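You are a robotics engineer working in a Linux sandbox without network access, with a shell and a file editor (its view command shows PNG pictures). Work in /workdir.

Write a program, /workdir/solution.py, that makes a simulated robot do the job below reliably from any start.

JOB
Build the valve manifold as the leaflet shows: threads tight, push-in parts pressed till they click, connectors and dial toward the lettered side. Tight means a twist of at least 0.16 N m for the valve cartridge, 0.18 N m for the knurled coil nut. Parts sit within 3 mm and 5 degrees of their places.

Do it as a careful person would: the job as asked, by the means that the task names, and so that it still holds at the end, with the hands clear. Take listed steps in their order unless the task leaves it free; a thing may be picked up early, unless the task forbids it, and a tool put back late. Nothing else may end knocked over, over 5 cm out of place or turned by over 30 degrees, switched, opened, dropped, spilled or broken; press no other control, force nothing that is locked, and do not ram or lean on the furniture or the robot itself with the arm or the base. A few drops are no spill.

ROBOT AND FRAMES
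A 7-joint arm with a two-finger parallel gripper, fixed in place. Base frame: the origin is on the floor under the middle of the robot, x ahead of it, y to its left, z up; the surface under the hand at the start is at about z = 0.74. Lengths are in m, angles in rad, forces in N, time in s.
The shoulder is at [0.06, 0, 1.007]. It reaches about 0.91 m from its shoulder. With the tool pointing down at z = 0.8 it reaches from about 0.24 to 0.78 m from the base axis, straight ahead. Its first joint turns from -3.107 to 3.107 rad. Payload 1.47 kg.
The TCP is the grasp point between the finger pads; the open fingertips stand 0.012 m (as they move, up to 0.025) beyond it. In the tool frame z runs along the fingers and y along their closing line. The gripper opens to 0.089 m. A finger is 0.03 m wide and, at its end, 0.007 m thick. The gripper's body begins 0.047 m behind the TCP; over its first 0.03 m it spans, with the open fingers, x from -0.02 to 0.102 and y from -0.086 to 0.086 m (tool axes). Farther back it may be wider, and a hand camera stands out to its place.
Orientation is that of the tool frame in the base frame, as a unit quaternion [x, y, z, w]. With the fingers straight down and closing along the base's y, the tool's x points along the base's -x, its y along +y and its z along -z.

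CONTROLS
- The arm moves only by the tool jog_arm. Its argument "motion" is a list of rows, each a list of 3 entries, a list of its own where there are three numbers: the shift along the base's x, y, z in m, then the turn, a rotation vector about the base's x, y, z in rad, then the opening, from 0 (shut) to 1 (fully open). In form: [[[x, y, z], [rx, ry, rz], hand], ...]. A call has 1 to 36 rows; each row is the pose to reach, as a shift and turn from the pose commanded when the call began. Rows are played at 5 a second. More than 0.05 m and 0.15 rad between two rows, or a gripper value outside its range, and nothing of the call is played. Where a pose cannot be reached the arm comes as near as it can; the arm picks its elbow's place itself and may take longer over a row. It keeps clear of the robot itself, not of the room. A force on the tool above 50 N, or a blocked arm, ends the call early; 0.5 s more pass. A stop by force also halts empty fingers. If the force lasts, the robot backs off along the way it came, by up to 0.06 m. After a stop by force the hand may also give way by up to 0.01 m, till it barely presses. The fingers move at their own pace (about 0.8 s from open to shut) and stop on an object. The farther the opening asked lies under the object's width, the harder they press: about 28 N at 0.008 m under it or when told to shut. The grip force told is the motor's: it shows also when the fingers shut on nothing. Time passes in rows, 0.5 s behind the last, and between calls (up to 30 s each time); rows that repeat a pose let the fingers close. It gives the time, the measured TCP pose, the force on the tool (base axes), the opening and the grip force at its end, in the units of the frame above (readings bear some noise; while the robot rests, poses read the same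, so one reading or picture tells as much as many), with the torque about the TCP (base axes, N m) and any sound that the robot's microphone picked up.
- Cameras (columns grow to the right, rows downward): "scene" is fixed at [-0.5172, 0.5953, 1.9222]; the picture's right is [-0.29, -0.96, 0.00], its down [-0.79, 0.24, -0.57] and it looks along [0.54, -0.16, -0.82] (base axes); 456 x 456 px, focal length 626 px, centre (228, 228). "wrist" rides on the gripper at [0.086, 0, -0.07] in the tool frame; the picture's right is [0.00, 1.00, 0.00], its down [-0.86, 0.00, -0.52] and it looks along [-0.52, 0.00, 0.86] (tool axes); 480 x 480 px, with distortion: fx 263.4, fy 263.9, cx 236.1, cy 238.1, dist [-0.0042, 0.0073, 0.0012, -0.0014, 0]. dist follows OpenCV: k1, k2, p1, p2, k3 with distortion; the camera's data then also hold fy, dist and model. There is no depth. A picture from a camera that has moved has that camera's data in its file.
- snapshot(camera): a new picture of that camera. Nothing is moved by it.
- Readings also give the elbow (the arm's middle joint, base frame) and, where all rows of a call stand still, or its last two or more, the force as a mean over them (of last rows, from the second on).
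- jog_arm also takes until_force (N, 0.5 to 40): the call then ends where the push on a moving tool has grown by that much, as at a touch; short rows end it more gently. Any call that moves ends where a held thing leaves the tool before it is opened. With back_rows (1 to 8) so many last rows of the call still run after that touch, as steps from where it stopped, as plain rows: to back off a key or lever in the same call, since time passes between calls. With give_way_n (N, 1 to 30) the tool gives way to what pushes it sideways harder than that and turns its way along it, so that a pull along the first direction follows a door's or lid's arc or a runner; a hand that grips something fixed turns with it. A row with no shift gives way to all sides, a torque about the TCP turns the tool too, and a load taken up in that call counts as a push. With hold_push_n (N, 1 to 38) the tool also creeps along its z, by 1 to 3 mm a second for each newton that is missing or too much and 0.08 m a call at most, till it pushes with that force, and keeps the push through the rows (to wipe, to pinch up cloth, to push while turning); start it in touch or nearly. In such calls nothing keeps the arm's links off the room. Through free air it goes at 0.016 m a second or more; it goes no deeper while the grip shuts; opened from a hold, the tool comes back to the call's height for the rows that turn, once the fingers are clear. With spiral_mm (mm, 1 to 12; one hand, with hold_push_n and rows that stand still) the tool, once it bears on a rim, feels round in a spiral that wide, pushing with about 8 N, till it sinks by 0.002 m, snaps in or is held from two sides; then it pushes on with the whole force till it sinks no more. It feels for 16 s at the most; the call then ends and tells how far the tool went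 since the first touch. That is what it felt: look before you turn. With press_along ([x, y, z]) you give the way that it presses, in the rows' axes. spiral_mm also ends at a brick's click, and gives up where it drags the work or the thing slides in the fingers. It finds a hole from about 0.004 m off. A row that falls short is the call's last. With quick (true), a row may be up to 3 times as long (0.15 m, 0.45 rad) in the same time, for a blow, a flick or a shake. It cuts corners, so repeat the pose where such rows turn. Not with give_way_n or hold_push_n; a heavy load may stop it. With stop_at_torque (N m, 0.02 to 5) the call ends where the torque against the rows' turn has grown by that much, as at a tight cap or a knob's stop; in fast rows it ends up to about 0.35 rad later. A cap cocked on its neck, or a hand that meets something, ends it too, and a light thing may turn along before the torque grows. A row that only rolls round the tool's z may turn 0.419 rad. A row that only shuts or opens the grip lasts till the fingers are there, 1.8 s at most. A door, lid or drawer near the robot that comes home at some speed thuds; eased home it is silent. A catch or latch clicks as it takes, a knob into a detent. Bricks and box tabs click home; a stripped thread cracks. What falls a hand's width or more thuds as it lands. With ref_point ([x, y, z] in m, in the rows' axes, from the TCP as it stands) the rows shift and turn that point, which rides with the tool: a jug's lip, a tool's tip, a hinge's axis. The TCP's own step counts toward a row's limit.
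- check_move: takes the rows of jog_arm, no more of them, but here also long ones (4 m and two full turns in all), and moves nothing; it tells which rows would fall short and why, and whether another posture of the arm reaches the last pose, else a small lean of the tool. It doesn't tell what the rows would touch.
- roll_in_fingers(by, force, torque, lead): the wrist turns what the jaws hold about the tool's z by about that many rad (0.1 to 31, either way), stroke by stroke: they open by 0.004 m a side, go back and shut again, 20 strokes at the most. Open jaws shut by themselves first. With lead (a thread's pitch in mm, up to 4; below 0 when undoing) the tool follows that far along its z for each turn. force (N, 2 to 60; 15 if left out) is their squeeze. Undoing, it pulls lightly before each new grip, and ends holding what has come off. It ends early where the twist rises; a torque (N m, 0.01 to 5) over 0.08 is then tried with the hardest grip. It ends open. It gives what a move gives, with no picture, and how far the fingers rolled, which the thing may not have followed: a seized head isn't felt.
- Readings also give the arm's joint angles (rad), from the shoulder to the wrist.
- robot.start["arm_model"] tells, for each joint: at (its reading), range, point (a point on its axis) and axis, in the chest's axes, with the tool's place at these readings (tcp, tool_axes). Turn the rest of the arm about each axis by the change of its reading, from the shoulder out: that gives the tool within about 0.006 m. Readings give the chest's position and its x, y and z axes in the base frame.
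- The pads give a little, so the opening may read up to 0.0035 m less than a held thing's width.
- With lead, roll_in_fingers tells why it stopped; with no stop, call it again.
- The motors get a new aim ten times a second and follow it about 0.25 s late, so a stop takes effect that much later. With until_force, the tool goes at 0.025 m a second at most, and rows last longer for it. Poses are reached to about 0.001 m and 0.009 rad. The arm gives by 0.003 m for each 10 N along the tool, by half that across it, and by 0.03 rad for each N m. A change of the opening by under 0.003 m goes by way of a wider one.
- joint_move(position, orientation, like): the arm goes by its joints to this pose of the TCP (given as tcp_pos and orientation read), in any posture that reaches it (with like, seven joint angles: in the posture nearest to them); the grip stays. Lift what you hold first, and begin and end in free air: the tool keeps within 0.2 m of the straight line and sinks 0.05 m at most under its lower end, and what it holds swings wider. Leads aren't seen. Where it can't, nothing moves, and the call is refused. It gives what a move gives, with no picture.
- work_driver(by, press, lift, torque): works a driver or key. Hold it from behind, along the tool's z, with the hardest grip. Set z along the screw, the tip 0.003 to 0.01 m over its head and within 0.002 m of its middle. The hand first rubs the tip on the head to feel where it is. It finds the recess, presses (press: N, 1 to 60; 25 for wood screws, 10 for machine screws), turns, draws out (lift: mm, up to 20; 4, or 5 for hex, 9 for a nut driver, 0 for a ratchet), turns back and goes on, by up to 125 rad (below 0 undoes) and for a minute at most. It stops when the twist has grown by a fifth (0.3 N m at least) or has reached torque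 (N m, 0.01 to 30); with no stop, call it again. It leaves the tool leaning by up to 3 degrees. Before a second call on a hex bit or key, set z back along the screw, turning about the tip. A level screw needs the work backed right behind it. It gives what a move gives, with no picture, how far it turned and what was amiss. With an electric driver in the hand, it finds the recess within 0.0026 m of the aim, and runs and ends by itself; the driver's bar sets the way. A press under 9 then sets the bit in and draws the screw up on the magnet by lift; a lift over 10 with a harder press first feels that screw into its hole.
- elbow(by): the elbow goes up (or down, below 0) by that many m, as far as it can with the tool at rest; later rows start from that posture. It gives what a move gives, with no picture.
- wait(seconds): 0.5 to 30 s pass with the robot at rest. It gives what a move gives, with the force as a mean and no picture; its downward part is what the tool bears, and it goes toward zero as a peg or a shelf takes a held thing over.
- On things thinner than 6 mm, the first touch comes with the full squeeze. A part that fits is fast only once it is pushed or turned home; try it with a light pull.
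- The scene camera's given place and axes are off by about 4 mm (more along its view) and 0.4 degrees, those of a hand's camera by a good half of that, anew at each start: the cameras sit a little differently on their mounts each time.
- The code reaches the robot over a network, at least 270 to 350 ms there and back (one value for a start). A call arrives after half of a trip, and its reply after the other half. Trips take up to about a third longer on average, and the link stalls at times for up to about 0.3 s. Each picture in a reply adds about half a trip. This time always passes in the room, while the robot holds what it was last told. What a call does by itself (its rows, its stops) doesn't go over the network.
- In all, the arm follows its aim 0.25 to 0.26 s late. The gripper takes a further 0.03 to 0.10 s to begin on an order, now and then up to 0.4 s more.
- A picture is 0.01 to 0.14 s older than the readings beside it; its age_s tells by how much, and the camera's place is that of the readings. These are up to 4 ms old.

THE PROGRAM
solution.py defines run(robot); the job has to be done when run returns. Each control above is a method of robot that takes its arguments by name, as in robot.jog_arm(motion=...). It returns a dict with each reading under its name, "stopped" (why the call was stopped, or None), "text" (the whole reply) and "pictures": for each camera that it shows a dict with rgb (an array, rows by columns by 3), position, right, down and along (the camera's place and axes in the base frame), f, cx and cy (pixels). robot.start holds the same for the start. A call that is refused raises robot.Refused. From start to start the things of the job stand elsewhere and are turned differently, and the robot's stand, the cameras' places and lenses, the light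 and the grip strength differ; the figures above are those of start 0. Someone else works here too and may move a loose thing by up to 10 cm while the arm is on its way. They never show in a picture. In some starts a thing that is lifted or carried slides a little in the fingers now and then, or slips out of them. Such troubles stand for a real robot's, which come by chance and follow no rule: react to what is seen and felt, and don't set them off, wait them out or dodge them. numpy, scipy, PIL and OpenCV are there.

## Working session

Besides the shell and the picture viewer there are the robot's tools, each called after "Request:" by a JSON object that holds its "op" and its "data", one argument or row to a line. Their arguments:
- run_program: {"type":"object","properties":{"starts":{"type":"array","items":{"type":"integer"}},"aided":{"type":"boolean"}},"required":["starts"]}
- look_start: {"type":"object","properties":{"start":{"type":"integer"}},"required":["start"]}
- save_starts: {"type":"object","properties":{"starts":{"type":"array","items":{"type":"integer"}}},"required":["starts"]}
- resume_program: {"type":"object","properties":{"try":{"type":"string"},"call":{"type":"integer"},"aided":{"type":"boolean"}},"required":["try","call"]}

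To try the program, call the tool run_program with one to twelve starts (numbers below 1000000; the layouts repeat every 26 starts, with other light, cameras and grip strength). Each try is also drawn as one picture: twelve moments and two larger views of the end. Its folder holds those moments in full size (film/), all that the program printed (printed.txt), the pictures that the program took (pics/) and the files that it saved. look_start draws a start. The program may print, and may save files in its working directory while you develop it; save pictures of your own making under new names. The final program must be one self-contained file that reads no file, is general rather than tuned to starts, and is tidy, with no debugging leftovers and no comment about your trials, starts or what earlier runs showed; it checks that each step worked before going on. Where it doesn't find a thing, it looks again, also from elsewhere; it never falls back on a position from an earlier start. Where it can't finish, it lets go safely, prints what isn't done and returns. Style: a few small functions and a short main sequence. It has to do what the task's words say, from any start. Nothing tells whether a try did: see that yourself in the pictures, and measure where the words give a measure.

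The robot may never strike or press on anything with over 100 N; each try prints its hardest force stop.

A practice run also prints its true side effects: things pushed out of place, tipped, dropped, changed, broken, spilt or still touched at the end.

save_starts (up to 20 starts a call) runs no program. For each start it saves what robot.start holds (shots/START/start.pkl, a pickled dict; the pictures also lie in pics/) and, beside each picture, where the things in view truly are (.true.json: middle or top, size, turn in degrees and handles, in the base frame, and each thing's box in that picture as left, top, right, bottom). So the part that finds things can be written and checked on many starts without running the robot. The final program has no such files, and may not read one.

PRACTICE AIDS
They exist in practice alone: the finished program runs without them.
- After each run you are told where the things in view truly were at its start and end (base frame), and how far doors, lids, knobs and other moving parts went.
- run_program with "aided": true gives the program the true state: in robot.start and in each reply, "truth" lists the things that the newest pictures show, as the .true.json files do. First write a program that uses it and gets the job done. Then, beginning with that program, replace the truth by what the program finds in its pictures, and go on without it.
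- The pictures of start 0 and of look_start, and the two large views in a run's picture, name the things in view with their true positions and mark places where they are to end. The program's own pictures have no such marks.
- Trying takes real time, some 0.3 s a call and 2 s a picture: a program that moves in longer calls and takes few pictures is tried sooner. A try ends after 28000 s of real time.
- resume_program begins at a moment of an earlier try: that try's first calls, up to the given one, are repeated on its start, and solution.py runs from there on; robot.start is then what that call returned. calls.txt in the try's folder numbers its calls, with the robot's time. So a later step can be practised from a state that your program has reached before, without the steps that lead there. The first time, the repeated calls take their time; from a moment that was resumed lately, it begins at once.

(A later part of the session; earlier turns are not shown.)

Request:
{"op": "run_program", "data": {
  "starts": [0],
  "aided": true
}}

```text
start 0: the program crashed; ended at 154 s after 87 calls; force stops 0; side effects: none; picture: runs/006_start0/film.png
truly, at the start (base frame, m): gauze strainer middle [0.45, 0.144, 0.749], turned -8.0 degrees; solenoid coil middle [0.469, 0.493, 0.76], turned 174.0 degrees; gauze strainer middle [0.095, 0.411, 0.749], turned -5.0 degrees; solenoid coil middle [0.274, 0.316, 0.76], turned 63.0 degrees; steel poppet middle [0.009, 0.516, 0.751], turned 146.0 degrees; steel poppet middle [0.182, 0.382, 0.751], turned -1.0 degrees; valve cartridge middle [0.108, 0.768, 0.778], turned -30.0 degrees; knurled coil nut middle [0.618, 0.091, 0.747], turned -61.0 degrees; coil connector middle [0.492, 0.303, 0.757], turned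 9.0 degrees; valve cartridge middle [0.231, 0.682, 0.751], turned 128.0 degrees; knurled coil nut middle [0.316, 0.198, 0.747], turned -139.0 degrees; coil connector middle [0.244, 0.227, 0.757], turned -138.0 degrees; brass bung middle [0.172, 0.706, 0.752], turned -110.0 degrees; brass bung middle [-0.071, 0.628, 0.752], turned -120.0 degrees; red dust stopper middle [0.071, 0.514, 0.751], turned 91.0 degrees; red dust stopper middle [0.055, 0.448, 0.751], turned -68.0 degrees
truly, at the end (base frame, m): solenoid coil middle [0.469, 0.493, 0.76], turned 174.0 degrees; gauze strainer middle [0.095, 0.411, 0.749], turned -5.0 degrees; solenoid coil middle [0.235, 0.347, 0.76], turned 64.0 degrees; steel poppet middle [0.009, 0.516, 0.751], turned 146.0 degrees; steel poppet middle [0.182, 0.382, 0.751], turned -1.0 degrees; valve cartridge middle [0.108, 0.768, 0.778], turned -30.0 degrees; knurled coil nut middle [0.618, 0.091, 0.747], turned -61.0 degrees; coil connector middle [0.492, 0.303, 0.757], turned 9.0 degrees; valve cartridge middle [0.231, 0.682, 0.751], turned 128.0 degrees; brass bung middle [0.172, 0.706, 0.752], turned -110.0 degrees; brass bung middle [-0.071, 0.628, 0.752], turned -120.0 degrees; red dust stopper middle [0.071, 0.514, 0.751], turned 91.0 degrees; red dust stopper middle [0.055, 0.448, 0.751], turned -68.0 degrees; red dust stopper middle [0.247, 0.619, 0.751], turned -48.0 degrees; small pressure gauge middle [0.305, 0.605, 0.773], turned -108.0 degrees; valve parts rack middle [0.091, 0.628, 0.752], turned -43.0 degrees
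1. -2.  4.] [-0.684, -0.607, 2.318, 1.737, 0.51, 1.026, -0.33]
bung 130.5 [-0.056, 0.5599, 0.8007] F [0.2, -0.4, 0.3] T [-0.03, -0.01, 0.0] w 0.0887 0.0 None {}
   ERR dn [0.7 0.4 0.7] [-3. -0.  5.] [-0.738, -0.695, 2.402, 1.77, 0.578, 0.909, -0.374]
go 132.2 [-0.0578, 0.5588, 0.8609] F [0.5, -0.4, -0.4] T [0.05, -0.02, -0.02] w 0.0887 0.1 None {}
go 135.5 [-0.0419, 0.6366, 0.8599] F [-0.5, 0.3, -0.3] T [-0.04, 0.02, 0.0] w 0.0887 0.0 None {}
   ERR up [ 0.2  0.4 -0.1] [-4. -1. -2.] [-0.81, -0.958, 2.159, 1.302, 0.787, 1.285, 1.065]
bung 136.7 [-0.0422, 0.6366, 0.7904] F [-0.1, -0.3, 0.0] T [-0.02, -0.02, 0.0] w 0.0887 0.0 None {}
   ERR dn [-0.1  0.4  0.4] [-2. -0.  1.] [-0.831, -1.035, 2.236, 1.351, 0.833, 1.154, 1.037]
go 138.5 [-0.0425, 0.6364, 0.861] F [-0.1, -0.4, -1.0] T [-0.03, -0.01, -0.03] w 0.0887 0.1 None {}
go 144.0 [-0.0715, 0.6281, 0.8606] F [-1.0, -0.5, -0.3] T [-0.01, -0.02, -0.01] w 0.0887 0.0 None {}
   ERR up [-0.5  0.1  0.6] [ 2. -2.  5.] [-1.028, -0.745, 2.658, 1.361, 0.356, 1.121, -1.696]
bung 145.4 [-0.07, 0.6271, 0.7896] F [-0.5, -0.1, -0.2] T [0.01, 0.0, 0.01] w 0.0887 0.0 None {}
   ERR dn [ 1.  -0.9 -0.4] [ 0. -2.  1.] [-1.028, -0.841, 2.674, 1.415, 0.414, 0.984, -1.73]
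go 147.2 [-0.0714, 0.6272, 0.8602] F [-0.5, 0.1, 0.4] T [-0.01, -0.01, -0.02] w 0.0887 0.2 None {}
go 154.0 [0.1639, 0.7083, 0.8601] F [1.1, 0.2, 0.2] T [-0.01, 0.05, -0.04] w 0.0887 0.0 None {'out of reach, approached as far as the arm can': 'row 29 (row 29: the arm is stretched; short by 0.011 m and 0.14 rad)'}
   ERR up [0. 0. 0.] [0. 0. 0.] [-1.557, -1.265, 2.384, 0.449, 0.714, 1.541, 1.698]
Traceback (most recent call last):
  File "solution.py", line 55, in run
    a.go([*a.p[:2],max(a.p[2],.86)]); a.go([*p[:2],max(p[2],.86)],yaw,0); err('up'); a.go(p,tag=n); err('dn')
                                                                                     ~~~~^^^^^^^^^
  File "solution.py", line 32, in go
    s.last=s.r.jog_arm(motion=rows,**kw); s.p=q; s.R=R
           ~~~~~~~~~~~^^^^^^^^^^^^^^^^^^
Refused: row 1 steps farther than a row can; nothing moved
```

```bash
cd /workdir; ls runs/006*; grep -E "ERR|reach" runs/006*/printed.txt | cut -c1-150 | awk 'NR<14 || NR>60'
```

```text
calls.txt
film
film.png
pics
printed.txt
solution.py
   ERR up [-0.1  0.4 -0.4] [-1.  4. -2.] [0.436, -0.244, -0.084, 2.634, -0.026, 0.756, 0.023]
   ERR dn [ 0.9 -0.5 -0.2] [-1.  6. -2.] [0.436, -0.072, -0.087, 2.683, -0.009, 0.536, 0.003]
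   ERR up [-0.1 -0.4 -0.6] [0. 0. 0.] [0.281, -0.007, 0.002, 2.388, 0.0, 0.761, 1.429]
   ERR dn [0.  0.3 0.3] [0. 0. 3.] [0.279, 0.157, 0.003, 2.433, -0.002, 0.552, 1.428]
   ERR up [-0.2  0.4  0.1] [1. 2. 1.] [0.319, -0.019, 0.035, 2.398, 0.003, 0.763, -1.503]
   ERR dn [0.7 1.3 0.1] [ 1.  2. -2.] [0.318, 0.152, 0.037, 2.44, -0.007, 0.55, -1.491]
   ERR up [ 0.2 -0.2  0.3] [4. 2. 0.] [0.363, 0.223, -0.211, 2.093, 0.066, 0.831, -0.051]
   ERR dn [0.1 0.3 0.4] [4. 2. 4.] [0.347, 0.34, -0.19, 2.133, 0.105, 0.679, -0.079]
   ERR up [-0.  -0.9  0.3] [ 0.  0. -1.] [0.447, 0.468, -0.393, 1.772, 0.215, 0.946, 1.306]
   ERR dn [ 0.4 -0.9  0.4] [1. 2. 1.] [0.419, 0.585, -0.351, 1.81, 0.271, 0.796, 1.267]
   ERR up [ 0.  -0.1  0.2] [-3. -3. -0.] [0.077, 0.428, 0.098, 1.794, -0.056, 0.92, -1.463]
   ERR dn [0.6 0.9 0.5] [ 0.  0. -2.] [0.079, 0.548, 0.094, 1.831, -0.07, 0.768, -1.45]
   ERR up [-0.1 -0.8 -0.1] [-1. -3. -7.] [0.445, 0.108, 0.169, 2.246, -0.03, 0.789, 0.028]
```

```bash
cd /workdir; grep -E "ERR|reach" runs/006*/printed.txt | cut -c1-110 | awk 'NR>=14 && NR%2==0'; python3 -c "
import cv2,glob,numpy as np
fs=sorted(glob.glob('runs/006_start0/pics/*wrist.png'))[1:];print(len(fs))
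ims=[cv2.imread(f)[:400,40:440] for f in fs]
ims+= [ims[0]*0]*(24-len(ims))
cv2.imwrite('tmp/a.png',np.vstack([np.hstack([ims[j*3+i] for j in range(4)]) for i in range(3)]))
cv2.imwrite('tmp/b.png',np.vstack([np.hstack([ims[j*3+i] for j in range(4,7)]) for i in range(3)]))"
```

```text
   ERR dn [ 0.  -0.1 -0.3] [-2. -1. -2.] [0.447, 0.202, 0.164, 2.278, -0.056, 0.665, 0.042]
   ERR dn [1.  0.7 0.6] [-2.  1. -0.] [0.55, 0.422, 0.005, 1.977, -0.005, 0.744, 1.447]
   ERR dn [-0.4  0.5  0.3] [-2.  1.  1.] [0.258, 0.44, 0.377, 1.991, -0.232, 0.752, -1.339]
   ERR dn [-0.7  1.2  0.1] [-2.  4.  1.] [0.407, -0.302, 0.618, 2.777, 0.295, 0.637, -0.215]
   ERR dn [-0.4 -0.3 -0.3] [0. 0. 2.] [-0.017, 0.016, 0.913, 2.548, -0.021, 0.585, 1.435]
   ERR dn [-0.4  1.1  0.4] [ 0.  0. -2.] [0.403, 0.002, 0.574, 2.555, 0.0, 0.585, -1.496]
   ERR dn [-0.2 -0.5  0.2] [-0.  3. -2.] [0.75, 0.346, 0.915, 2.304, -0.443, 0.67, 0.325]
   ERR dn [ 0.4 -0.5  0. ] [-4.  2.  1.] [1.047, 0.508, 0.597, 2.012, -0.414, 0.744, 1.724]
   ERR dn [-1.2 -0.5 -0.2] [-0.  2. -4.] [0.709, 0.771, 1.075, 1.986, -0.866, 0.934, -0.925]
   ERR dn [0.  0.4 0.9] [ 1. -1.  0.] [0.105, 0.161, 1.445, 2.569, -0.298, 0.569, 0.222]
   ERR dn [-0.5  0.   0.7] [-6. -0.  0.] [-0.639, -0.442, 2.157, 2.279, 0.585, 0.7, 1.014]
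   ERR dn [0.2 0.4 0.2] [ 2. -2. -2.] [-0.819, -0.316, 2.412, 2.313, 0.363, 0.62, -1.763]
   ERR dn [0.7 0.4 0.7] [-3. -0.  5.] [-0.738, -0.695, 2.402, 1.77, 0.578, 0.909, -0.374]
   ERR dn [-0.1  0.4  0.4] [-2. -0.  1.] [-0.831, -1.035, 2.236, 1.351, 0.833, 1.154, 1.037]
   ERR dn [ 1.  -0.9 -0.4] [ 0. -2.  1.] [-1.028, -0.841, 2.674, 1.415, 0.414, 0.984, -1.73]
   ERR up [0. 0. 0.] [0. 0. 0.] [-1.557, -1.265, 2.384, 0.449, 0.714, 1.541, 1.698]
21
```

View /workdir/tmp/a.png

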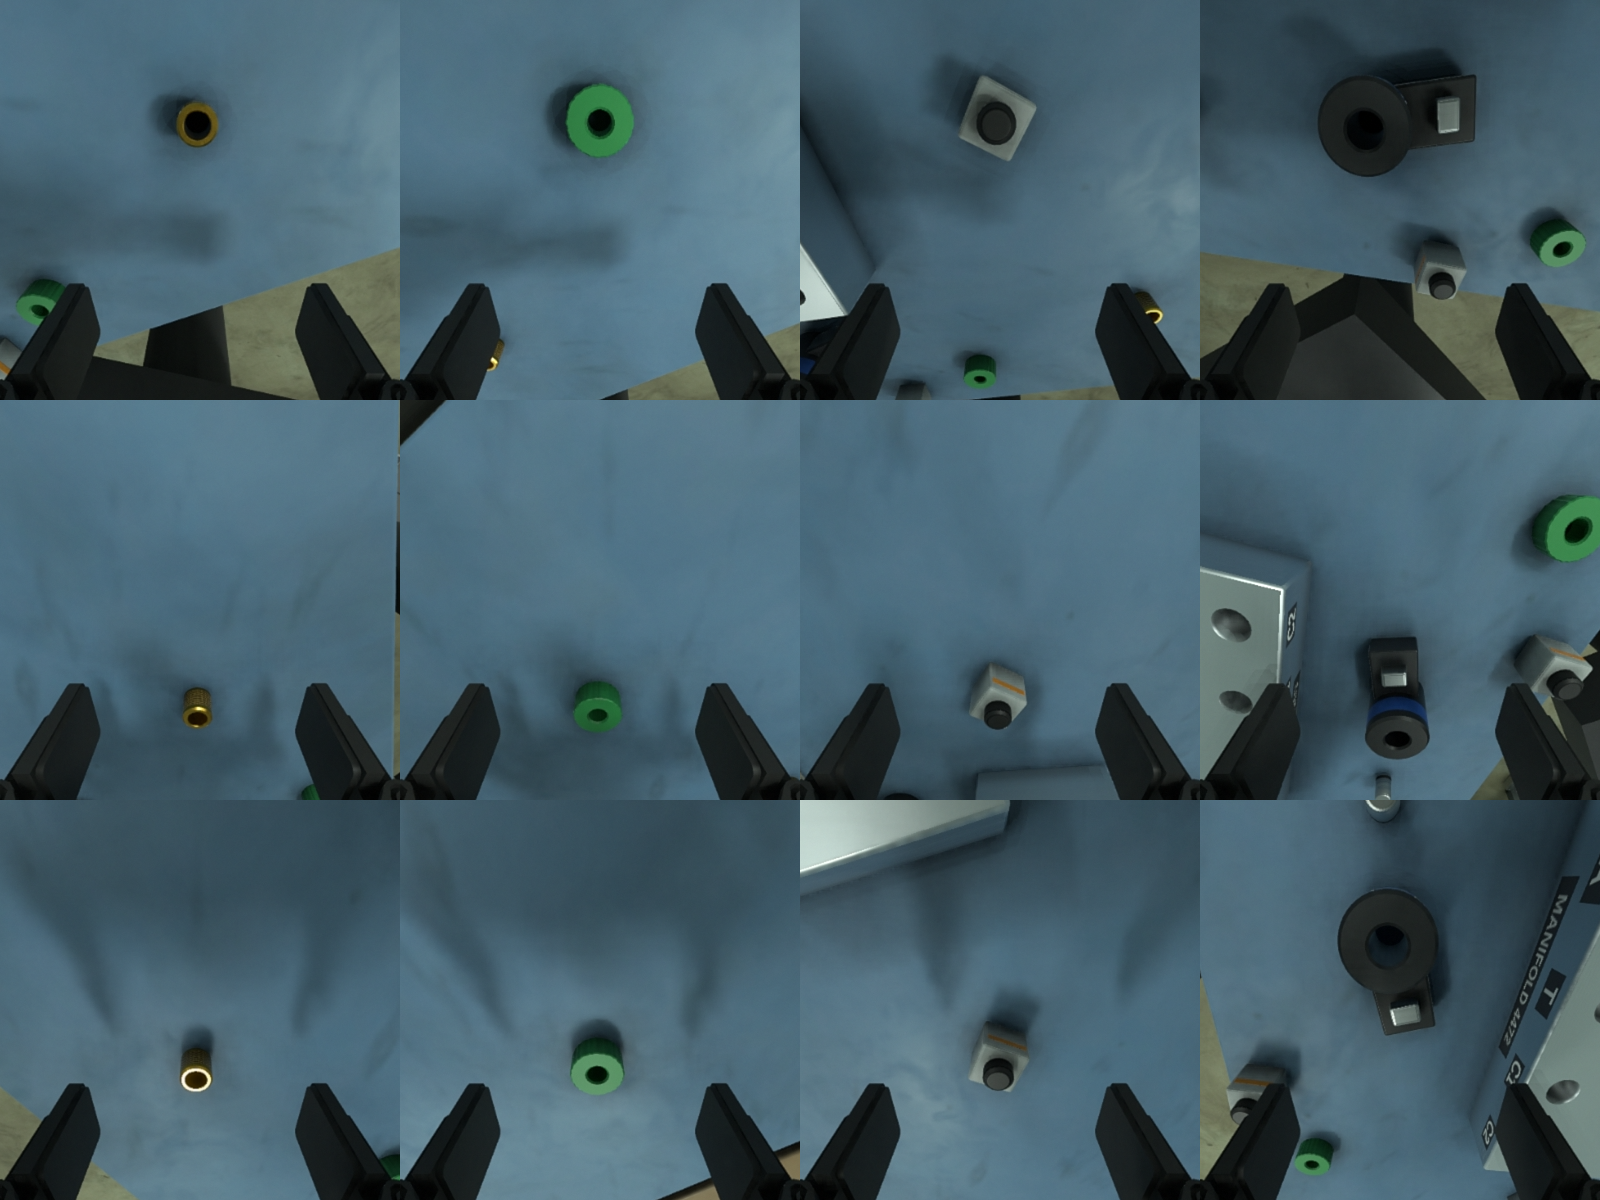

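View /workdir/tmp/b.png

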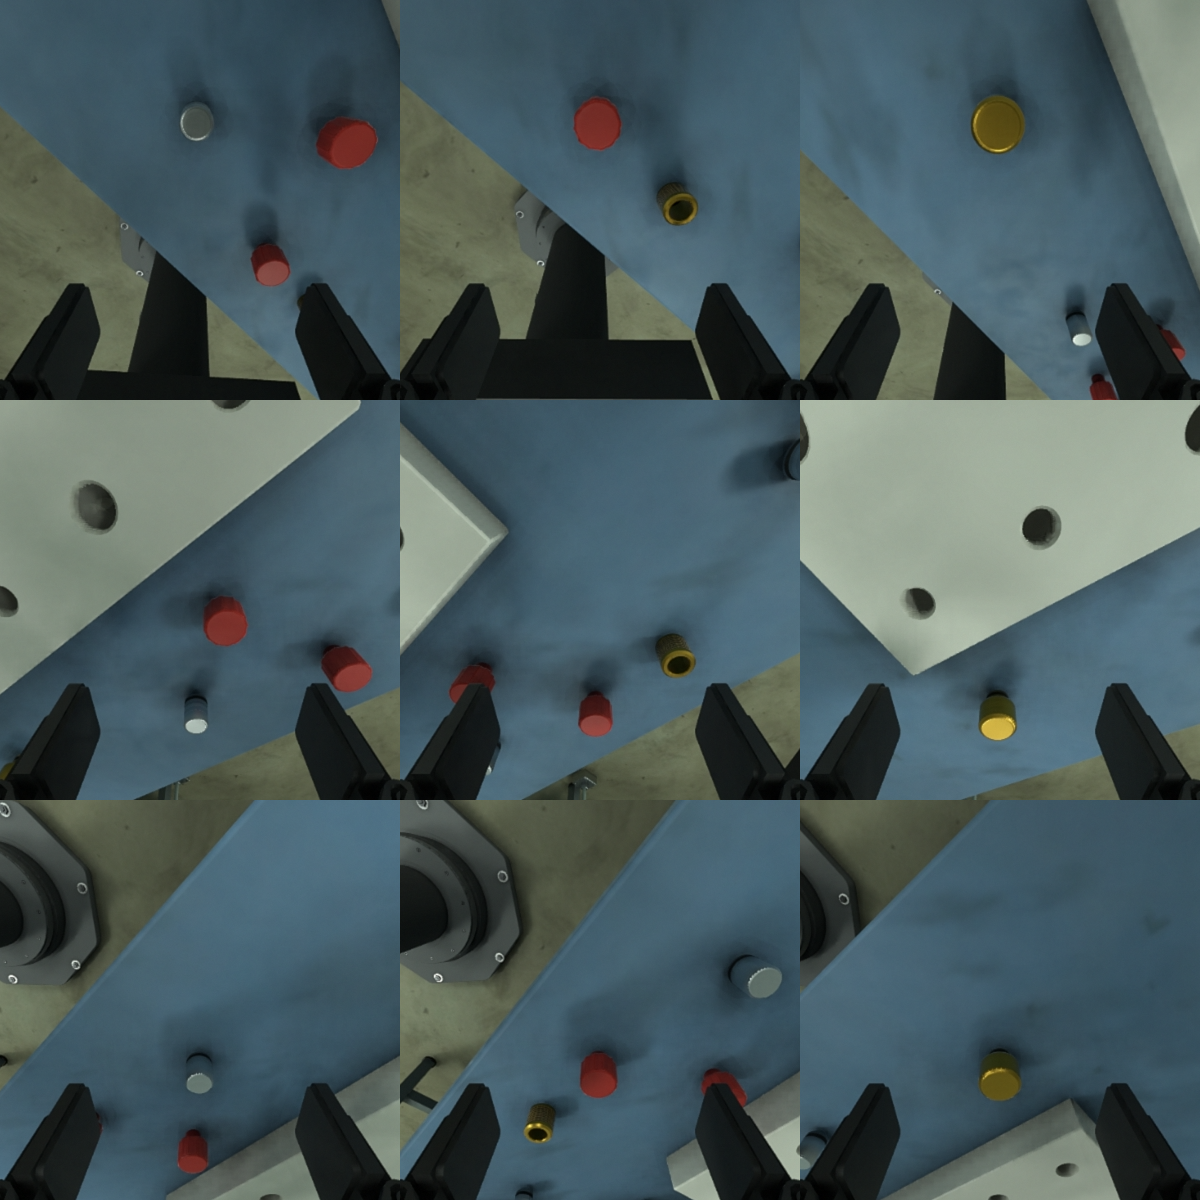

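```bash
cd /workdir; cat > dev/base.py <<'E'
import numpy as np, time, pickle, json, cv2
from scipy.spatial.transform import Rotation as Rot
CAM=np.array([.086,0,-.07])
def tool_R(yaw, pitch=0.0):
    "yaw: direction of tool +x (camera side); pitch>0: fingers point toward camera side (camera up)"
    return Rot.from_euler('z', yaw)*Rot.from_euler('y', -pitch)*Rot.from_quat([1,0,0,0])
def wrap(a): return (a+np.pi)%(2*np.pi)-np.pi
def az(p): return np.arctan2(p[1],p[0]-.06)
def hv(a): return np.array([np.cos(a),np.sin(a),0])
class Kin:
    def __init__(s,start):
        m=start['arm_model']; s.at=np.array(m['at']); s.range=np.array(m['range'])
        c=np.array(start['chest position'])
        s.pt=np.array(m['point'])+c; s.ax=np.array(m['axis']); s.tcp=np.array(m['tcp'])+c; s.R=np.array(m['tool_axes']).T
    def fk(s,q):
        R=np.eye(3); t=np.zeros(3); pts=[]; axs=[]
        for p,a,d in zip(s.pt,s.ax,q-s.at):
            pts.append(R@p+t); axs.append(R@a)
            M=cv2.Rodrigues(a*d)[0]; t=t+R@(p-M@p); R=R@M
        return R@s.tcp+t,R@s.R,np.array(pts),np.array(axs)
    def ik(s,p,R):
        a=az(p); q=np.array([a,.4,0,1.8,0,np.pi-2.2,wrap(a-np.arctan2(-R[0,1],R[1,1])-np.pi)])
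        free=[0,1,3,4,5,6]
        for i in range(40):
            t,M,pts,axs=s.fk(q)
            e=np.r_[p-t,cv2.Rodrigues(R@M.T)[0].ravel()]
            if np.abs(e).max()<1e-3: return q
            J=np.vstack([np.cross(axs,t-pts).T,axs.T])[:,free]
            dq=np.linalg.solve(J.T@J+1e-4*np.eye(6),J.T@e)
            q[free]+=dq*min(1,.4/np.abs(dq).max())
        return None
class Arm:
    def __init__(s, robot):
        s.r=robot; s.last=robot.start; s.kin=Kin(robot.start); s.sync(); s.hand=1.0
    def show(s,tag):
        l=s.last
        extra={k:v for k,v in l.items() if k not in ('stopped','text','clock','tcp_pos','orientation','ft_force','torque','opening','gripper_force','joint angles','elbow','chest position','chest axes','pictures','truth',"joints allow a turn about the tool's z of")}
        e=np.array(l['tcp_pos'])-s.p; r=(Rot.from_quat(l['orientation'])*s.R.inv()).as_rotvec()
        print(tag,l['clock'],l['tcp_pos'],'e',(e*1000).round(1),(r*1000).round(0),'F',l['ft_force'],'T',l['torque'],'w',l['opening'],l['gripper_force'],l['stopped'] or '',extra or '')
    def go(s,p=None,R=None,hand=None,step=.045,hold=0,tag='go',**kw):
        R=s.R if R is None else R; p=s.p if p is None else np.array(p,float)
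        if hand is not None: s.hand=hand
        d=p-s.p; rv=(R*s.R.inv()).as_rotvec()
        n=int(max(1,np.ceil(np.linalg.norm(d)/step),np.ceil(np.linalg.norm(rv)/.135)))
        rows=[[(d*k).tolist(),(rv*k).tolist(),float(s.hand)] for k in [(i+1)/n for i in range(n)]+[1]*hold]
        s.last=s.r.jog_arm(motion=rows,**kw); s.p=p; s.R=R
        s.show(tag)
        if s.last['stopped'] or any('reach' in k for k in s.last) or kw.get('hold_push_n'): s.sync()
        return s.last
    def jm(s,p,R,tag='jm'):
        p=np.array(p,float); q=s.kin.ik(p,R.as_matrix())
        s.last=s.r.joint_move(position=p.tolist(),orientation=R.as_quat().tolist(),like=q.tolist()); s.p=p; s.R=R; s.show(tag)
        print('    q',q.round(2),s.last['joint angles'])
    def sync(s):
        s.p=np.array(s.last['tcp_pos']); s.R=Rot.from_quat(s.last['orientation'])
    def snap(s,cam='wrist'):
        r=s.r.snapshot(camera=cam); return r
E
cat > dev/e1.py <<'E'
def run(robot):
    a=Arm(robot); out=[]
    T=dict(cart=(.231,.682),gauge=(.305,.605),man=(.33,.432),rack=(.091,.628))
    V=dict(cart=[(-1.5,.07,.085),(1.5,.03,.085),(.8,.05,.085)],gauge=[(-2.4,0.0,.085),(-1.5,.07,.085),(1.5,-.04,.085),(2.4,.07,.085),(0,-.03,.085)],
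      man=[(0,.04,.14),(-1.57,.04,.14),(1.57,.04,.14),(2.9,.04,.14),(-2.9,-.03,.06),(0,.04,.06)],rack=[(0,.04,.2),(1.57,.04,.2)])
    for n,xy in T.items():
        t=np.array([*xy,.755 if n!='man' else .78])
        for dy,off,h in V[n]:
            yaw=az(t)+dy
            p=t-off*hv(yaw)+[0,0,h]
            a.go([*a.p[:2],max(a.p[2],.88)]); a.jm([*p[:2],max(p[2],.88)],tool_R(yaw)); a.go(p,tag=n)
            r=a.snap(); out.append((n,r))
    print(r['truth'])
    a.jm([.33,.432,.9],tool_R(az([.33,.432])))
    p0=a.p.copy()
    for d in [(0,0,0),(.001,0,0),(.002,0,0),(.003,0,0),(.004,0,0),(.003,0,0),(.002,0,0),(.001,0,0),(0,0,0),(0,.001,0),(0,.002,0),(0,.003,0),(0,.002,0),(0,.001,0),(0,0,0),(0,0,-.01),(0,0,-.02),(0,0,-.01),(0,0,0)]:
        a.go(p0+d,tag=str(d))
    a.last=robot.wait(seconds=2); a.show('wait')
    for h in [.6,.35,.25,0]:
        a.go(hand=h); out.append(('hand',a.snap()))
    pickle.dump(out,open('e1.pkl','wb'))
E
cat dev/base.py dev/e1.py > solution.py; python3 -c "
exec(open('dev/base.py').read())
s=pickle.load(open('shots/0/start.pkl','rb')); k=Kin(s)
t=time.time()
for p,y,pi in [([.45,.144,.8],.35,0),([.45,.144,.8],1.35,0),([.45,.144,.8],3.,0),([.76,.468,.77],.59,.6),([.6,.2,.78],.35,1.1),([.5,.2,.78],.35,1.1),([.5,.2,.78],1.35,.5),([.5,.2,.78],.35,-.5)]:
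    print(k.ik(np.array(p),tool_R(y,pi).as_matrix()))
print(time.time()-t)
print(k.fk(np.zeros(7)))
"
```

```text
[ 3.53713940e-01  1.21912591e-01  0.00000000e+00  2.44184006e+00
 -1.06332831e-04  5.77682778e-01  3.85952105e-03]
[ 3.53730402e-01  1.21946753e-01  0.00000000e+00  2.44179397e+00
 -1.06327557e-04  5.77694704e-01 -9.96124018e-01]
[ 3.53781713e-01  1.21931998e-01  0.00000000e+00  2.44181387e+00
 -1.06327462e-04  5.77689553e-01 -2.64607270e+00]
[ 5.89267712e-01  1.38208015e+00  0.00000000e+00  6.39688045e-01
  7.95304341e-04  5.19577754e-01 -1.20305880e-03]
[ 3.58428521e-01  8.21271863e-01  0.00000000e+00  2.33857719e+00
  8.44013401e-03 -1.11839403e+00  2.26394043e-04]
[ 0.49826385  0.79281669  0.          2.61536263  0.13498025 -1.36408835
  0.03988827]
[ 0.34389129  0.30317949  0.          2.32177489  1.09185904  0.47380101
 -1.98805102]
[0.41243905 0.68515399 0.         1.60575135 0.03061767 1.34975879
 0.04812346]
0.04154825210571289
(array([-4.09294144e-02, -4.48276297e-06,  1.88940516e+00]), array([[-9.99999975e-01, -1.00103500e-04,  2.00305737e-04],
       [ 1.00111021e-04, -9.99999999e-01,  3.75396613e-05],
       [ 2.00301977e-04,  3.75597132e-05,  9.99999984e-01]]), array([[ 6.00000000e-02,  0.00000000e+00,  1.00700000e+00],
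       [ 6.00000000e-02,  0.00000000e+00,  1.00700000e+00],
       [ 6.00031015e-02,  2.57994721e-05,  1.29997906e+00],
       [ 1.12464991e-01,  1.38188201e-05,  1.29998614e+00],
       [ 3.49954409e-02, -2.25864081e-05,  1.64258538e+00],
       [ 3.49954409e-02, -2.25864081e-05,  1.64258538e+00],
       [-4.09594217e-02, -2.50862040e-05,  1.73960517e+00]]), array([[ 0.00000000e+00,  0.00000000e+00,  1.00000000e+00],
       [-2.51596607e-05,  1.00002348e+00,  0.00000000e+00],
       [ 6.62450064e-05,  1.40113377e-05,  9.99967847e-01],
       [ 1.20131058e-05,  9.99975344e-01,  1.78487859e-05],
       [ 2.04494546e-04,  3.69097803e-05,  9.99993683e-01],
       [ 3.85510836e-05,  1.00002173e+00,  4.23418017e-05],
       [ 2.00305737e-04,  3.75396613e-05,  9.99999984e-01]]))
```

Request:
{"op": "run_program", "data": {
  "starts": [0],
  "aided": true
}}

```text
start 0: the program ran to its end; ended at 142 s after 93 calls; force stops 0; side effects: none; picture: runs/007_start0/film.png
truly, at the start (base frame, m): gauze strainer middle [0.45, 0.144, 0.749], turned -8.0 degrees; solenoid coil middle [0.469, 0.493, 0.76], turned 174.0 degrees; gauze strainer middle [0.095, 0.411, 0.749], turned -5.0 degrees; solenoid coil middle [0.274, 0.316, 0.76], turned 63.0 degrees; steel poppet middle [0.009, 0.516, 0.751], turned 146.0 degrees; steel poppet middle [0.182, 0.382, 0.751], turned -1.0 degrees; valve cartridge middle [0.108, 0.768, 0.778], turned -30.0 degrees; knurled coil nut middle [0.618, 0.091, 0.747], turned -61.0 degrees; coil connector middle [0.492, 0.303, 0.757], turned 9.0 degrees; valve cartridge middle [0.231, 0.682, 0.751], turned 128.0 degrees; knurled coil nut middle [0.316, 0.198, 0.747], turned -139.0 degrees; coil connector middle [0.244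, 0.227, 0.757], turned -138.0 degrees; brass bung middle [0.172, 0.706, 0.752], turned -110.0 degrees; brass bung middle [-0.071, 0.628, 0.752], turned -120.0 degrees; red dust stopper middle [0.071, 0.514, 0.751], turned 91.0 degrees; red dust stopper middle [0.055, 0.448, 0.751], turned -68.0 degrees
truly, at the end (base frame, m): gauze strainer middle [0.45, 0.144, 0.749], turned -8.0 degrees; solenoid coil middle [0.469, 0.493, 0.76], turned 174.0 degrees; gauze strainer middle [0.095, 0.411, 0.749], turned -5.0 degrees; solenoid coil middle [0.274, 0.316, 0.76], turned 63.0 degrees; steel poppet middle [0.009, 0.516, 0.751], turned 146.0 degrees; steel poppet middle [0.182, 0.382, 0.751], turned -1.0 degrees; valve cartridge middle [0.108, 0.768, 0.778], turned -30.0 degrees; knurled coil nut middle [0.618, 0.091, 0.747], turned -61.0 degrees; coil connector middle [0.492, 0.303, 0.757], turned 9.0 degrees; valve cartridge middle [0.231, 0.682, 0.751], turned 128.0 degrees; knurled coil nut middle [0.316, 0.198, 0.747], turned -139.0 degrees; coil connector middle [0.244, 0.227, 0.757], turned -138.0 degrees; brass bung middle [0.172, 0.706, 0.752], turned -110.0 degrees; brass bung middle [-0.071, 0.628, 0.752], turned -120.0 degrees; red dust stopper middle [0.071, 0.514, 0.751], turned 91.0 degrees; red dust stopper middle [0.055, 0.448, 0.751], turned -68.0 degrees
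3.] F [0.2, -0.6, 0.4] T [-0.03, -0.01, 0.02] w 0.0887 0.1  
(0.002, 0, 0) 119.0 [0.3321, 0.4322, 0.9] e [0.1 0.2 0. ] [3. 4. 3.] F [0.7, -1.2, 0.0] T [-0.01, -0.02, -0.02] w 0.0887 0.1  
(0.001, 0, 0) 120.1 [0.331, 0.4313, 0.9] e [ 0.  -0.7  0. ] [3. 4. 3.] F [-0.1, 0.0, -0.1] T [-0.02, 0.0, 0.02] w 0.0887 0.2  
(0, 0, 0) 121.1 [0.3298, 0.4318, 0.9001] e [-0.2 -0.2  0.1] [3. 4. 3.] F [0.4, 0.5, -0.2] T [0.01, -0.02, -0.02] w 0.0887 0.0  
(0, 0.001, 0) 122.2 [0.3304, 0.4328, 0.9003] e [ 0.4 -0.2  0.3] [3. 4. 3.] F [0.3, 0.2, 0.3] T [0.03, 0.01, 0.01] w 0.0887 0.0  
(0, 0.002, 0) 123.2 [0.3296, 0.434, 0.9001] e [-0.4  0.   0.1] [3. 4. 3.] F [0.4, 0.2, -0.1] T [0.01, 0.02, -0.03] w 0.0887 0.0  
(0, 0.003, 0) 124.2 [0.3301, 0.435, 0.9001] e [0.1 0.  0.1] [3. 4. 3.] F [0.0, 0.1, -0.4] T [-0.02, 0.03, 0.01] w 0.0887 0.3  
(0, 0.002, 0) 125.3 [0.3298, 0.4338, 0.9002] e [-0.2 -0.2  0.2] [3. 4. 3.] F [0.2, -0.3, -1.2] T [-0.02, 0.02, 0.01] w 0.0887 0.1  
(0, 0.001, 0) 126.3 [0.3294, 0.4328, 0.9] e [-0.6 -0.2  0. ] [3. 4. 3.] F [-0.5, -0.3, -0.9] T [-0.02, 0.0, -0.02] w 0.0887 0.1  
(0, 0, 0) 127.3 [0.3302, 0.4316, 0.9001] e [ 0.2 -0.4  0.1] [3. 4. 3.] F [0.0, -0.4, 0.3] T [0.02, -0.02, 0.03] w 0.0887 0.1  
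(0, 0, -0.01) 128.4 [0.33, 0.4316, 0.8899] e [ 0.  -0.4 -0.1] [3. 4. 3.] F [-1.2, 0.1, -0.6] T [0.02, -0.01, -0.01] w 0.0887 0.0  
(0, 0, -0.02) 129.4 [0.3304, 0.432, 0.8802] e [0.4 0.  0.2] [3. 4. 3.] F [0.5, -1.3, -0.1] T [-0.03, -0.01, 0.0] w 0.0887 0.2  
(0, 0, -0.01) 130.5 [0.3303, 0.4314, 0.8899] e [ 0.3 -0.6 -0.1] [3. 4. 3.] F [1.4, -0.4, -0.6] T [-0.02, -0.02, 0.0] w 0.0887 0.1  
(0, 0, 0) 131.5 [0.3303, 0.4311, 0.9002] e [ 0.3 -0.9  0.2] [3. 4. 3.] F [-0.5, 0.1, -0.5] T [-0.02, 0.02, 0.0] w 0.0887 0.0  
wait 134.3 [0.3303, 0.4311, 0.9] e [ 0.3 -0.9  0. ] [3. 4. 3.] F [-1.0, -0.5, 0.4] T [-0.01, -0.02, 0.0] w 0.0887 0.0  {'mean force': [-0.02, -0.07, -0.05]}
go 135.8 [0.3303, 0.4311, 0.9] e [ 0.3 -0.9  0. ] [3. 4. 3.] F [0.0, -0.5, -0.2] T [0.01, 0.0, 0.02] w 0.0526 0.0  {'mean force': [-0.08, -0.17, -0.07]}
go 137.7 [0.3303, 0.4311, 0.9] e [ 0.3 -0.9  0. ] [3. 4. 3.] F [-1.3, 0.0, 0.3] T [0.0, 0.05, 0.0] w 0.0309 0.0  {'mean force': [-0.2, -0.14, 0.02]}
go 139.4 [0.3303, 0.4311, 0.9] e [ 0.3 -0.9  0. ] [3. 4. 3.] F [-1.1, 0.2, -0.3] T [-0.01, -0.01, -0.01] w 0.022 0.1  {'mean force': [-0.3, -0.14, -0.11]}
go 141.2 [0.3303, 0.4311, 0.9] e [ 0.3 -0.9  0. ] [3. 4. 3.] F [0.0, 0.0, 0.4] T [0.03, -0.01, -0.02] w 0.0 22.7  {'mean force': [0.21, -0.11, -0.1]}
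```

```bash
cd /workdir; ls runs/007*; cut -c1-170 runs/007*/printed.txt | awk 'NR<14 || NR>60'; python3 -c "
import cv2,glob,numpy as np
fs=sorted(glob.glob('runs/007_start0/pics/*wrist.png'))[1:];print(len(fs))
ims=[cv2.imread(f) for f in fs]
cv2.imwrite('tmp/a.png',np.vstack([np.hstack([ims[j*4+i] for i in range(4)]) for j in range(2)]))
cv2.imwrite('tmp/b.png',np.vstack([np.hstack([ims[j*4+i] for i in range(4)]) for j in range(2,5)]))"
```

```text
calls.txt
e1.pkl
film
film.png
pics
printed.txt
solution.py
go 0.9 [0.4043, 0.2249, 1.0456] e [0. 0. 0.] [0. 0. 0.] F [-0.3, 0.0, 0.3] T [0.01, 0.0, -0.02] w 0.0887 0.1  {'mean force': [-0.13, 0.11, 0.0]}
jm 6.5 [0.162, 0.6937, 0.8802] e [-0.1 -0.5  0.2] [-0. -4.  3.] F [-0.3, -0.6, -0.4] T [-0.03, -0.02, 0.01] w 0.0887 0.0  
    q [ 1.42  0.99  0.    0.79 -0.    1.36  1.6 ] [1.429, 0.993, -0.01, 0.789, 0.007, 1.36, 1.595]
cart 7.7 [0.1624, 0.6947, 0.8407] e [0.3 0.5 0.7] [-0. -2.  5.] F [0.6, 0.2, -0.6] T [0.02, 0.0, 0.0] w 0.0887 0.1  
go 9.3 [0.1621, 0.6943, 0.8802] e [0.  0.1 0.2] [ 2. -2.  5.] F [0.1, 0.3, 0.8] T [0.0, 0.01, -0.03] w 0.0887 0.0  
jm 13.8 [0.2598, 0.6725, 0.8803] e [ 0.3 -0.2  0.3] [0. 0. 3.] F [0.4, -0.1, -0.1] T [-0.01, 0.01, 0.0] w 0.0887 0.0  
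    q [ 1.28  0.99  0.    0.79 -0.    1.36 -1.54] [1.255, 0.993, 0.066, 0.789, -0.056, 1.36, -1.525]
cart 14.9 [0.2602, 0.6733, 0.844] e [0.7 0.6 4. ] [ 6. -1.  3.] F [-0.6, 0.2, 1.9] T [-0.01, 0.01, -0.01] w 0.0887 0.0  
go 16.5 [0.2596, 0.6724, 0.8803] e [ 0.1 -0.3  0.3] [ 4. -1.  3.] F [-0.5, -1.3, 0.8] T [0.01, -0.01, 0.0] w 0.0887 0.1  
jm 18.4 [0.257, 0.6394, 0.8796] e [-0.3 -0.1 -0.4] [ 1.  2. -1.] F [-0.5, -0.7, 0.5] T [0.0, -0.01, -0.01] w 0.0887 0.1  
    q [ 1.27  0.79  0.    1.14 -0.    1.21 -0.85] [1.285, 0.792, -0.023, 1.141, 0.019, 1.208, -0.862]
cart 20.1 [0.2578, 0.641, 0.8417] e [0.5 1.5 1.7] [1. 2. 1.] F [-0.4, -0.5, 0.0] T [-0.04, 0.03, 0.03] w 0.0887 0.2  
go 21.7 [0.2572, 0.6397, 0.8789] e [-0.1  0.2 -1.1] [-2.  1.  1.] F [0.8, -0.6, -0.7] T [-0.02, 0.0, 0.0] w 0.0887 0.0  
go 104.3 [0.0892, 0.5883, 0.9551] e [0.2 0.3 0.1] [-0. -3.  1.] F [0.1, 0.4, -0.2] T [-0.01, -0.03, -0.04] w 0.0887 0.0  {'mean force': [-0.21, 0.2, 0.07]}
jm 107.2 [0.1312, 0.6264, 0.9555] e [0.3 0.4 0.5] [-0. -2.  2.] F [0.2, -0.1, -0.9] T [-0.05, -0.01, 0.01] w 0.0887 0.1  
    q [ 1.46  0.57  0.    1.29 -0.    1.28 -1.63] [1.428, 0.576, 0.045, 1.279, -0.028, 1.285, -1.62]
rack 108.2 [0.1311, 0.6262, 0.9553] e [0.2 0.2 0.3] [-0. -2.  0.] F [-0.3, 0.6, 0.5] T [0.03, 0.04, 0.0] w 0.0887 0.1  {'mean force': [0.05, 0.2, -0.04]}
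[{'name': 'gauze strainer', 'centre': [0.45, 0.144, 0.749], 'size': [0.017, 0.017, 0.018], 'yaw': -8.0, 'tilt': 0, 'foot_top_z': [0.74, 0.758]}, {'name': 'solenoid coil',
jm 111.7 [0.3304, 0.4313, 0.8999] e [ 0.4 -0.7 -0.1] [ 1.  3. -2.] F [0.6, 1.1, -0.2] T [0.02, 0.03, -0.02] w 0.0887 0.1  
    q [ 1.01  0.2   0.    1.99 -0.    0.95  0.  ] [1.004, 0.199, 0.005, 1.995, 0.003, 0.948, -0.003]
(0, 0, 0) 112.8 [0.3302, 0.4318, 0.9] e [ 0.2 -0.2  0. ] [3. 4. 3.] F [0.0, 0.6, 0.3] T [0.02, -0.01, -0.02] w 0.0887 0.1  {'mean force': [-0.19, -0.01, -0.05]}
(0.001, 0, 0) 113.8 [0.3315, 0.4324, 0.9003] e [0.5 0.4 0.3] [3. 4. 0.] F [-0.1, 0.4, 0.5] T [-0.06, 0.02, 0.01] w 0.0887 0.1  
(0.002, 0, 0) 114.8 [0.3324, 0.4323, 0.8999] e [ 0.4  0.3 -0.1] [3. 4. 3.] F [-0.7, 0.3, 0.0] T [0.01, -0.02, 0.02] w 0.0887 0.0  
(0.003, 0, 0) 115.9 [0.3333, 0.4317, 0.9002] e [ 0.3 -0.3  0.2] [3. 4. 0.] F [-0.5, 0.3, 0.0] T [0.02, 0.02, 0.01] w 0.0887 0.2  
(0.004, 0, 0) 116.9 [0.3344, 0.4315, 0.9] e [ 0.4 -0.5  0. ] [3. 4. 0.] F [0.0, 1.0, -1.0] T [-0.02, 0.01, 0.02] w 0.0887 0.1  
(0.003, 0, 0) 118.0 [0.3334, 0.4321, 0.8998] e [ 0.4  0.1 -0.2] [3. 4. 3.] F [0.2, -0.6, 0.4] T [-0.03, -0.01, 0.02] w 0.0887 0.1  
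(0.002, 0, 0) 119.0 [0.3321, 0.4322, 0.9] e [0.1 0.2 0. ] [3. 4. 3.] F [0.7, -1.2, 0.0] T [-0.01, -0.02, -0.02] w 0.0887 0.1  
(0.001, 0, 0) 120.1 [0.331, 0.4313, 0.9] e [ 0.  -0.7  0. ] [3. 4. 3.] F [-0.1, 0.0, -0.1] T [-0.02, 0.0, 0.02] w 0.0887 0.2  
(0, 0, 0) 121.1 [0.3298, 0.4318, 0.9001] e [-0.2 -0.2  0.1] [3. 4. 3.] F [0.4, 0.5, -0.2] T [0.01, -0.02, -0.02] w 0.0887 0.0  
(0, 0.001, 0) 122.2 [0.3304, 0.4328, 0.9003] e [ 0.4 -0.2  0.3] [3. 4. 3.] F [0.3, 0.2, 0.3] T [0.03, 0.01, 0.01] w 0.0887 0.0  
(0, 0.002, 0) 123.2 [0.3296, 0.434, 0.9001] e [-0.4  0.   0.1] [3. 4. 3.] F [0.4, 0.2, -0.1] T [0.01, 0.02, -0.03] w 0.0887 0.0  
(0, 0.003, 0) 124.2 [0.3301, 0.435, 0.9001] e [0.1 0.  0.1] [3. 4. 3.] F [0.0, 0.1, -0.4] T [-0.02, 0.03, 0.01] w 0.0887 0.3  
(0, 0.002, 0) 125.3 [0.3298, 0.4338, 0.9002] e [-0.2 -0.2  0.2] [3. 4. 3.] F [0.2, -0.3, -1.2] T [-0.02, 0.02, 0.01] w 0.0887 0.1  
(0, 0.001, 0) 126.3 [0.3294, 0.4328, 0.9] e [-0.6 -0.2  0. ] [3. 4. 3.] F [-0.5, -0.3, -0.9] T [-0.02, 0.0, -0.02] w 0.0887 0.1  
(0, 0, 0) 127.3 [0.3302, 0.4316, 0.9001] e [ 0.2 -0.4  0.1] [3. 4. 3.] F [0.0, -0.4, 0.3] T [0.02, -0.02, 0.03] w 0.0887 0.1  
(0, 0, -0.01) 128.4 [0.33, 0.4316, 0.8899] e [ 0.  -0.4 -0.1] [3. 4. 3.] F [-1.2, 0.1, -0.6] T [0.02, -0.01, -0.01] w 0.0887 0.0  
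(0, 0, -0.02) 129.4 [0.3304, 0.432, 0.8802] e [0.4 0.  0.2] [3. 4. 3.] F [0.5, -1.3, -0.1] T [-0.03, -0.01, 0.0] w 0.0887 0.2  
(0, 0, -0.01) 130.5 [0.3303, 0.4314, 0.8899] e [ 0.3 -0.6 -0.1] [3. 4. 3.] F [1.4, -0.4, -0.6] T [-0.02, -0.02, 0.0] w 0.0887 0.1  
(0, 0, 0) 131.5 [0.3303, 0.4311, 0.9002] e [ 0.3 -0.9  0.2] [3. 4. 3.] F [-0.5, 0.1, -0.5] T [-0.02, 0.02, 0.0] w 0.0887 0.0  
wait 134.3 [0.3303, 0.4311, 0.9] e [ 0.3 -0.9  0. ] [3. 4. 3.] F [-1.0, -0.5, 0.4] T [-0.01, -0.02, 0.0] w 0.0887 0.0  {'mean force': [-0.02, -0.07, -0.05]}
go 135.8 [0.3303, 0.4311, 0.9] e [ 0.3 -0.9  0. ] [3. 4. 3.] F [0.0, -0.5, -0.2] T [0.01, 0.0, 0.02] w 0.0526 0.0  {'mean force': [-0.08, -0.17, -0.07]}
go 137.7 [0.3303, 0.4311, 0.9] e [ 0.3 -0.9  0. ] [3. 4. 3.] F [-1.3, 0.0, 0.3] T [0.0, 0.05, 0.0] w 0.0309 0.0  {'mean force': [-0.2, -0.14, 0.02]}
go 139.4 [0.3303, 0.4311, 0.9] e [ 0.3 -0.9  0. ] [3. 4. 3.] F [-1.1, 0.2, -0.3] T [-0.01, -0.01, -0.01] w 0.022 0.1  {'mean force': [-0.3, -0.14, -0.11]}
go 141.2 [0.3303, 0.4311, 0.9] e [ 0.3 -0.9  0. ] [3. 4. 3.] F [0.0, 0.0, 0.4] T [0.03, -0.01, -0.02] w 0.0 22.7  {'mean force': [0.21, -0.11, -0.1]}
20
```

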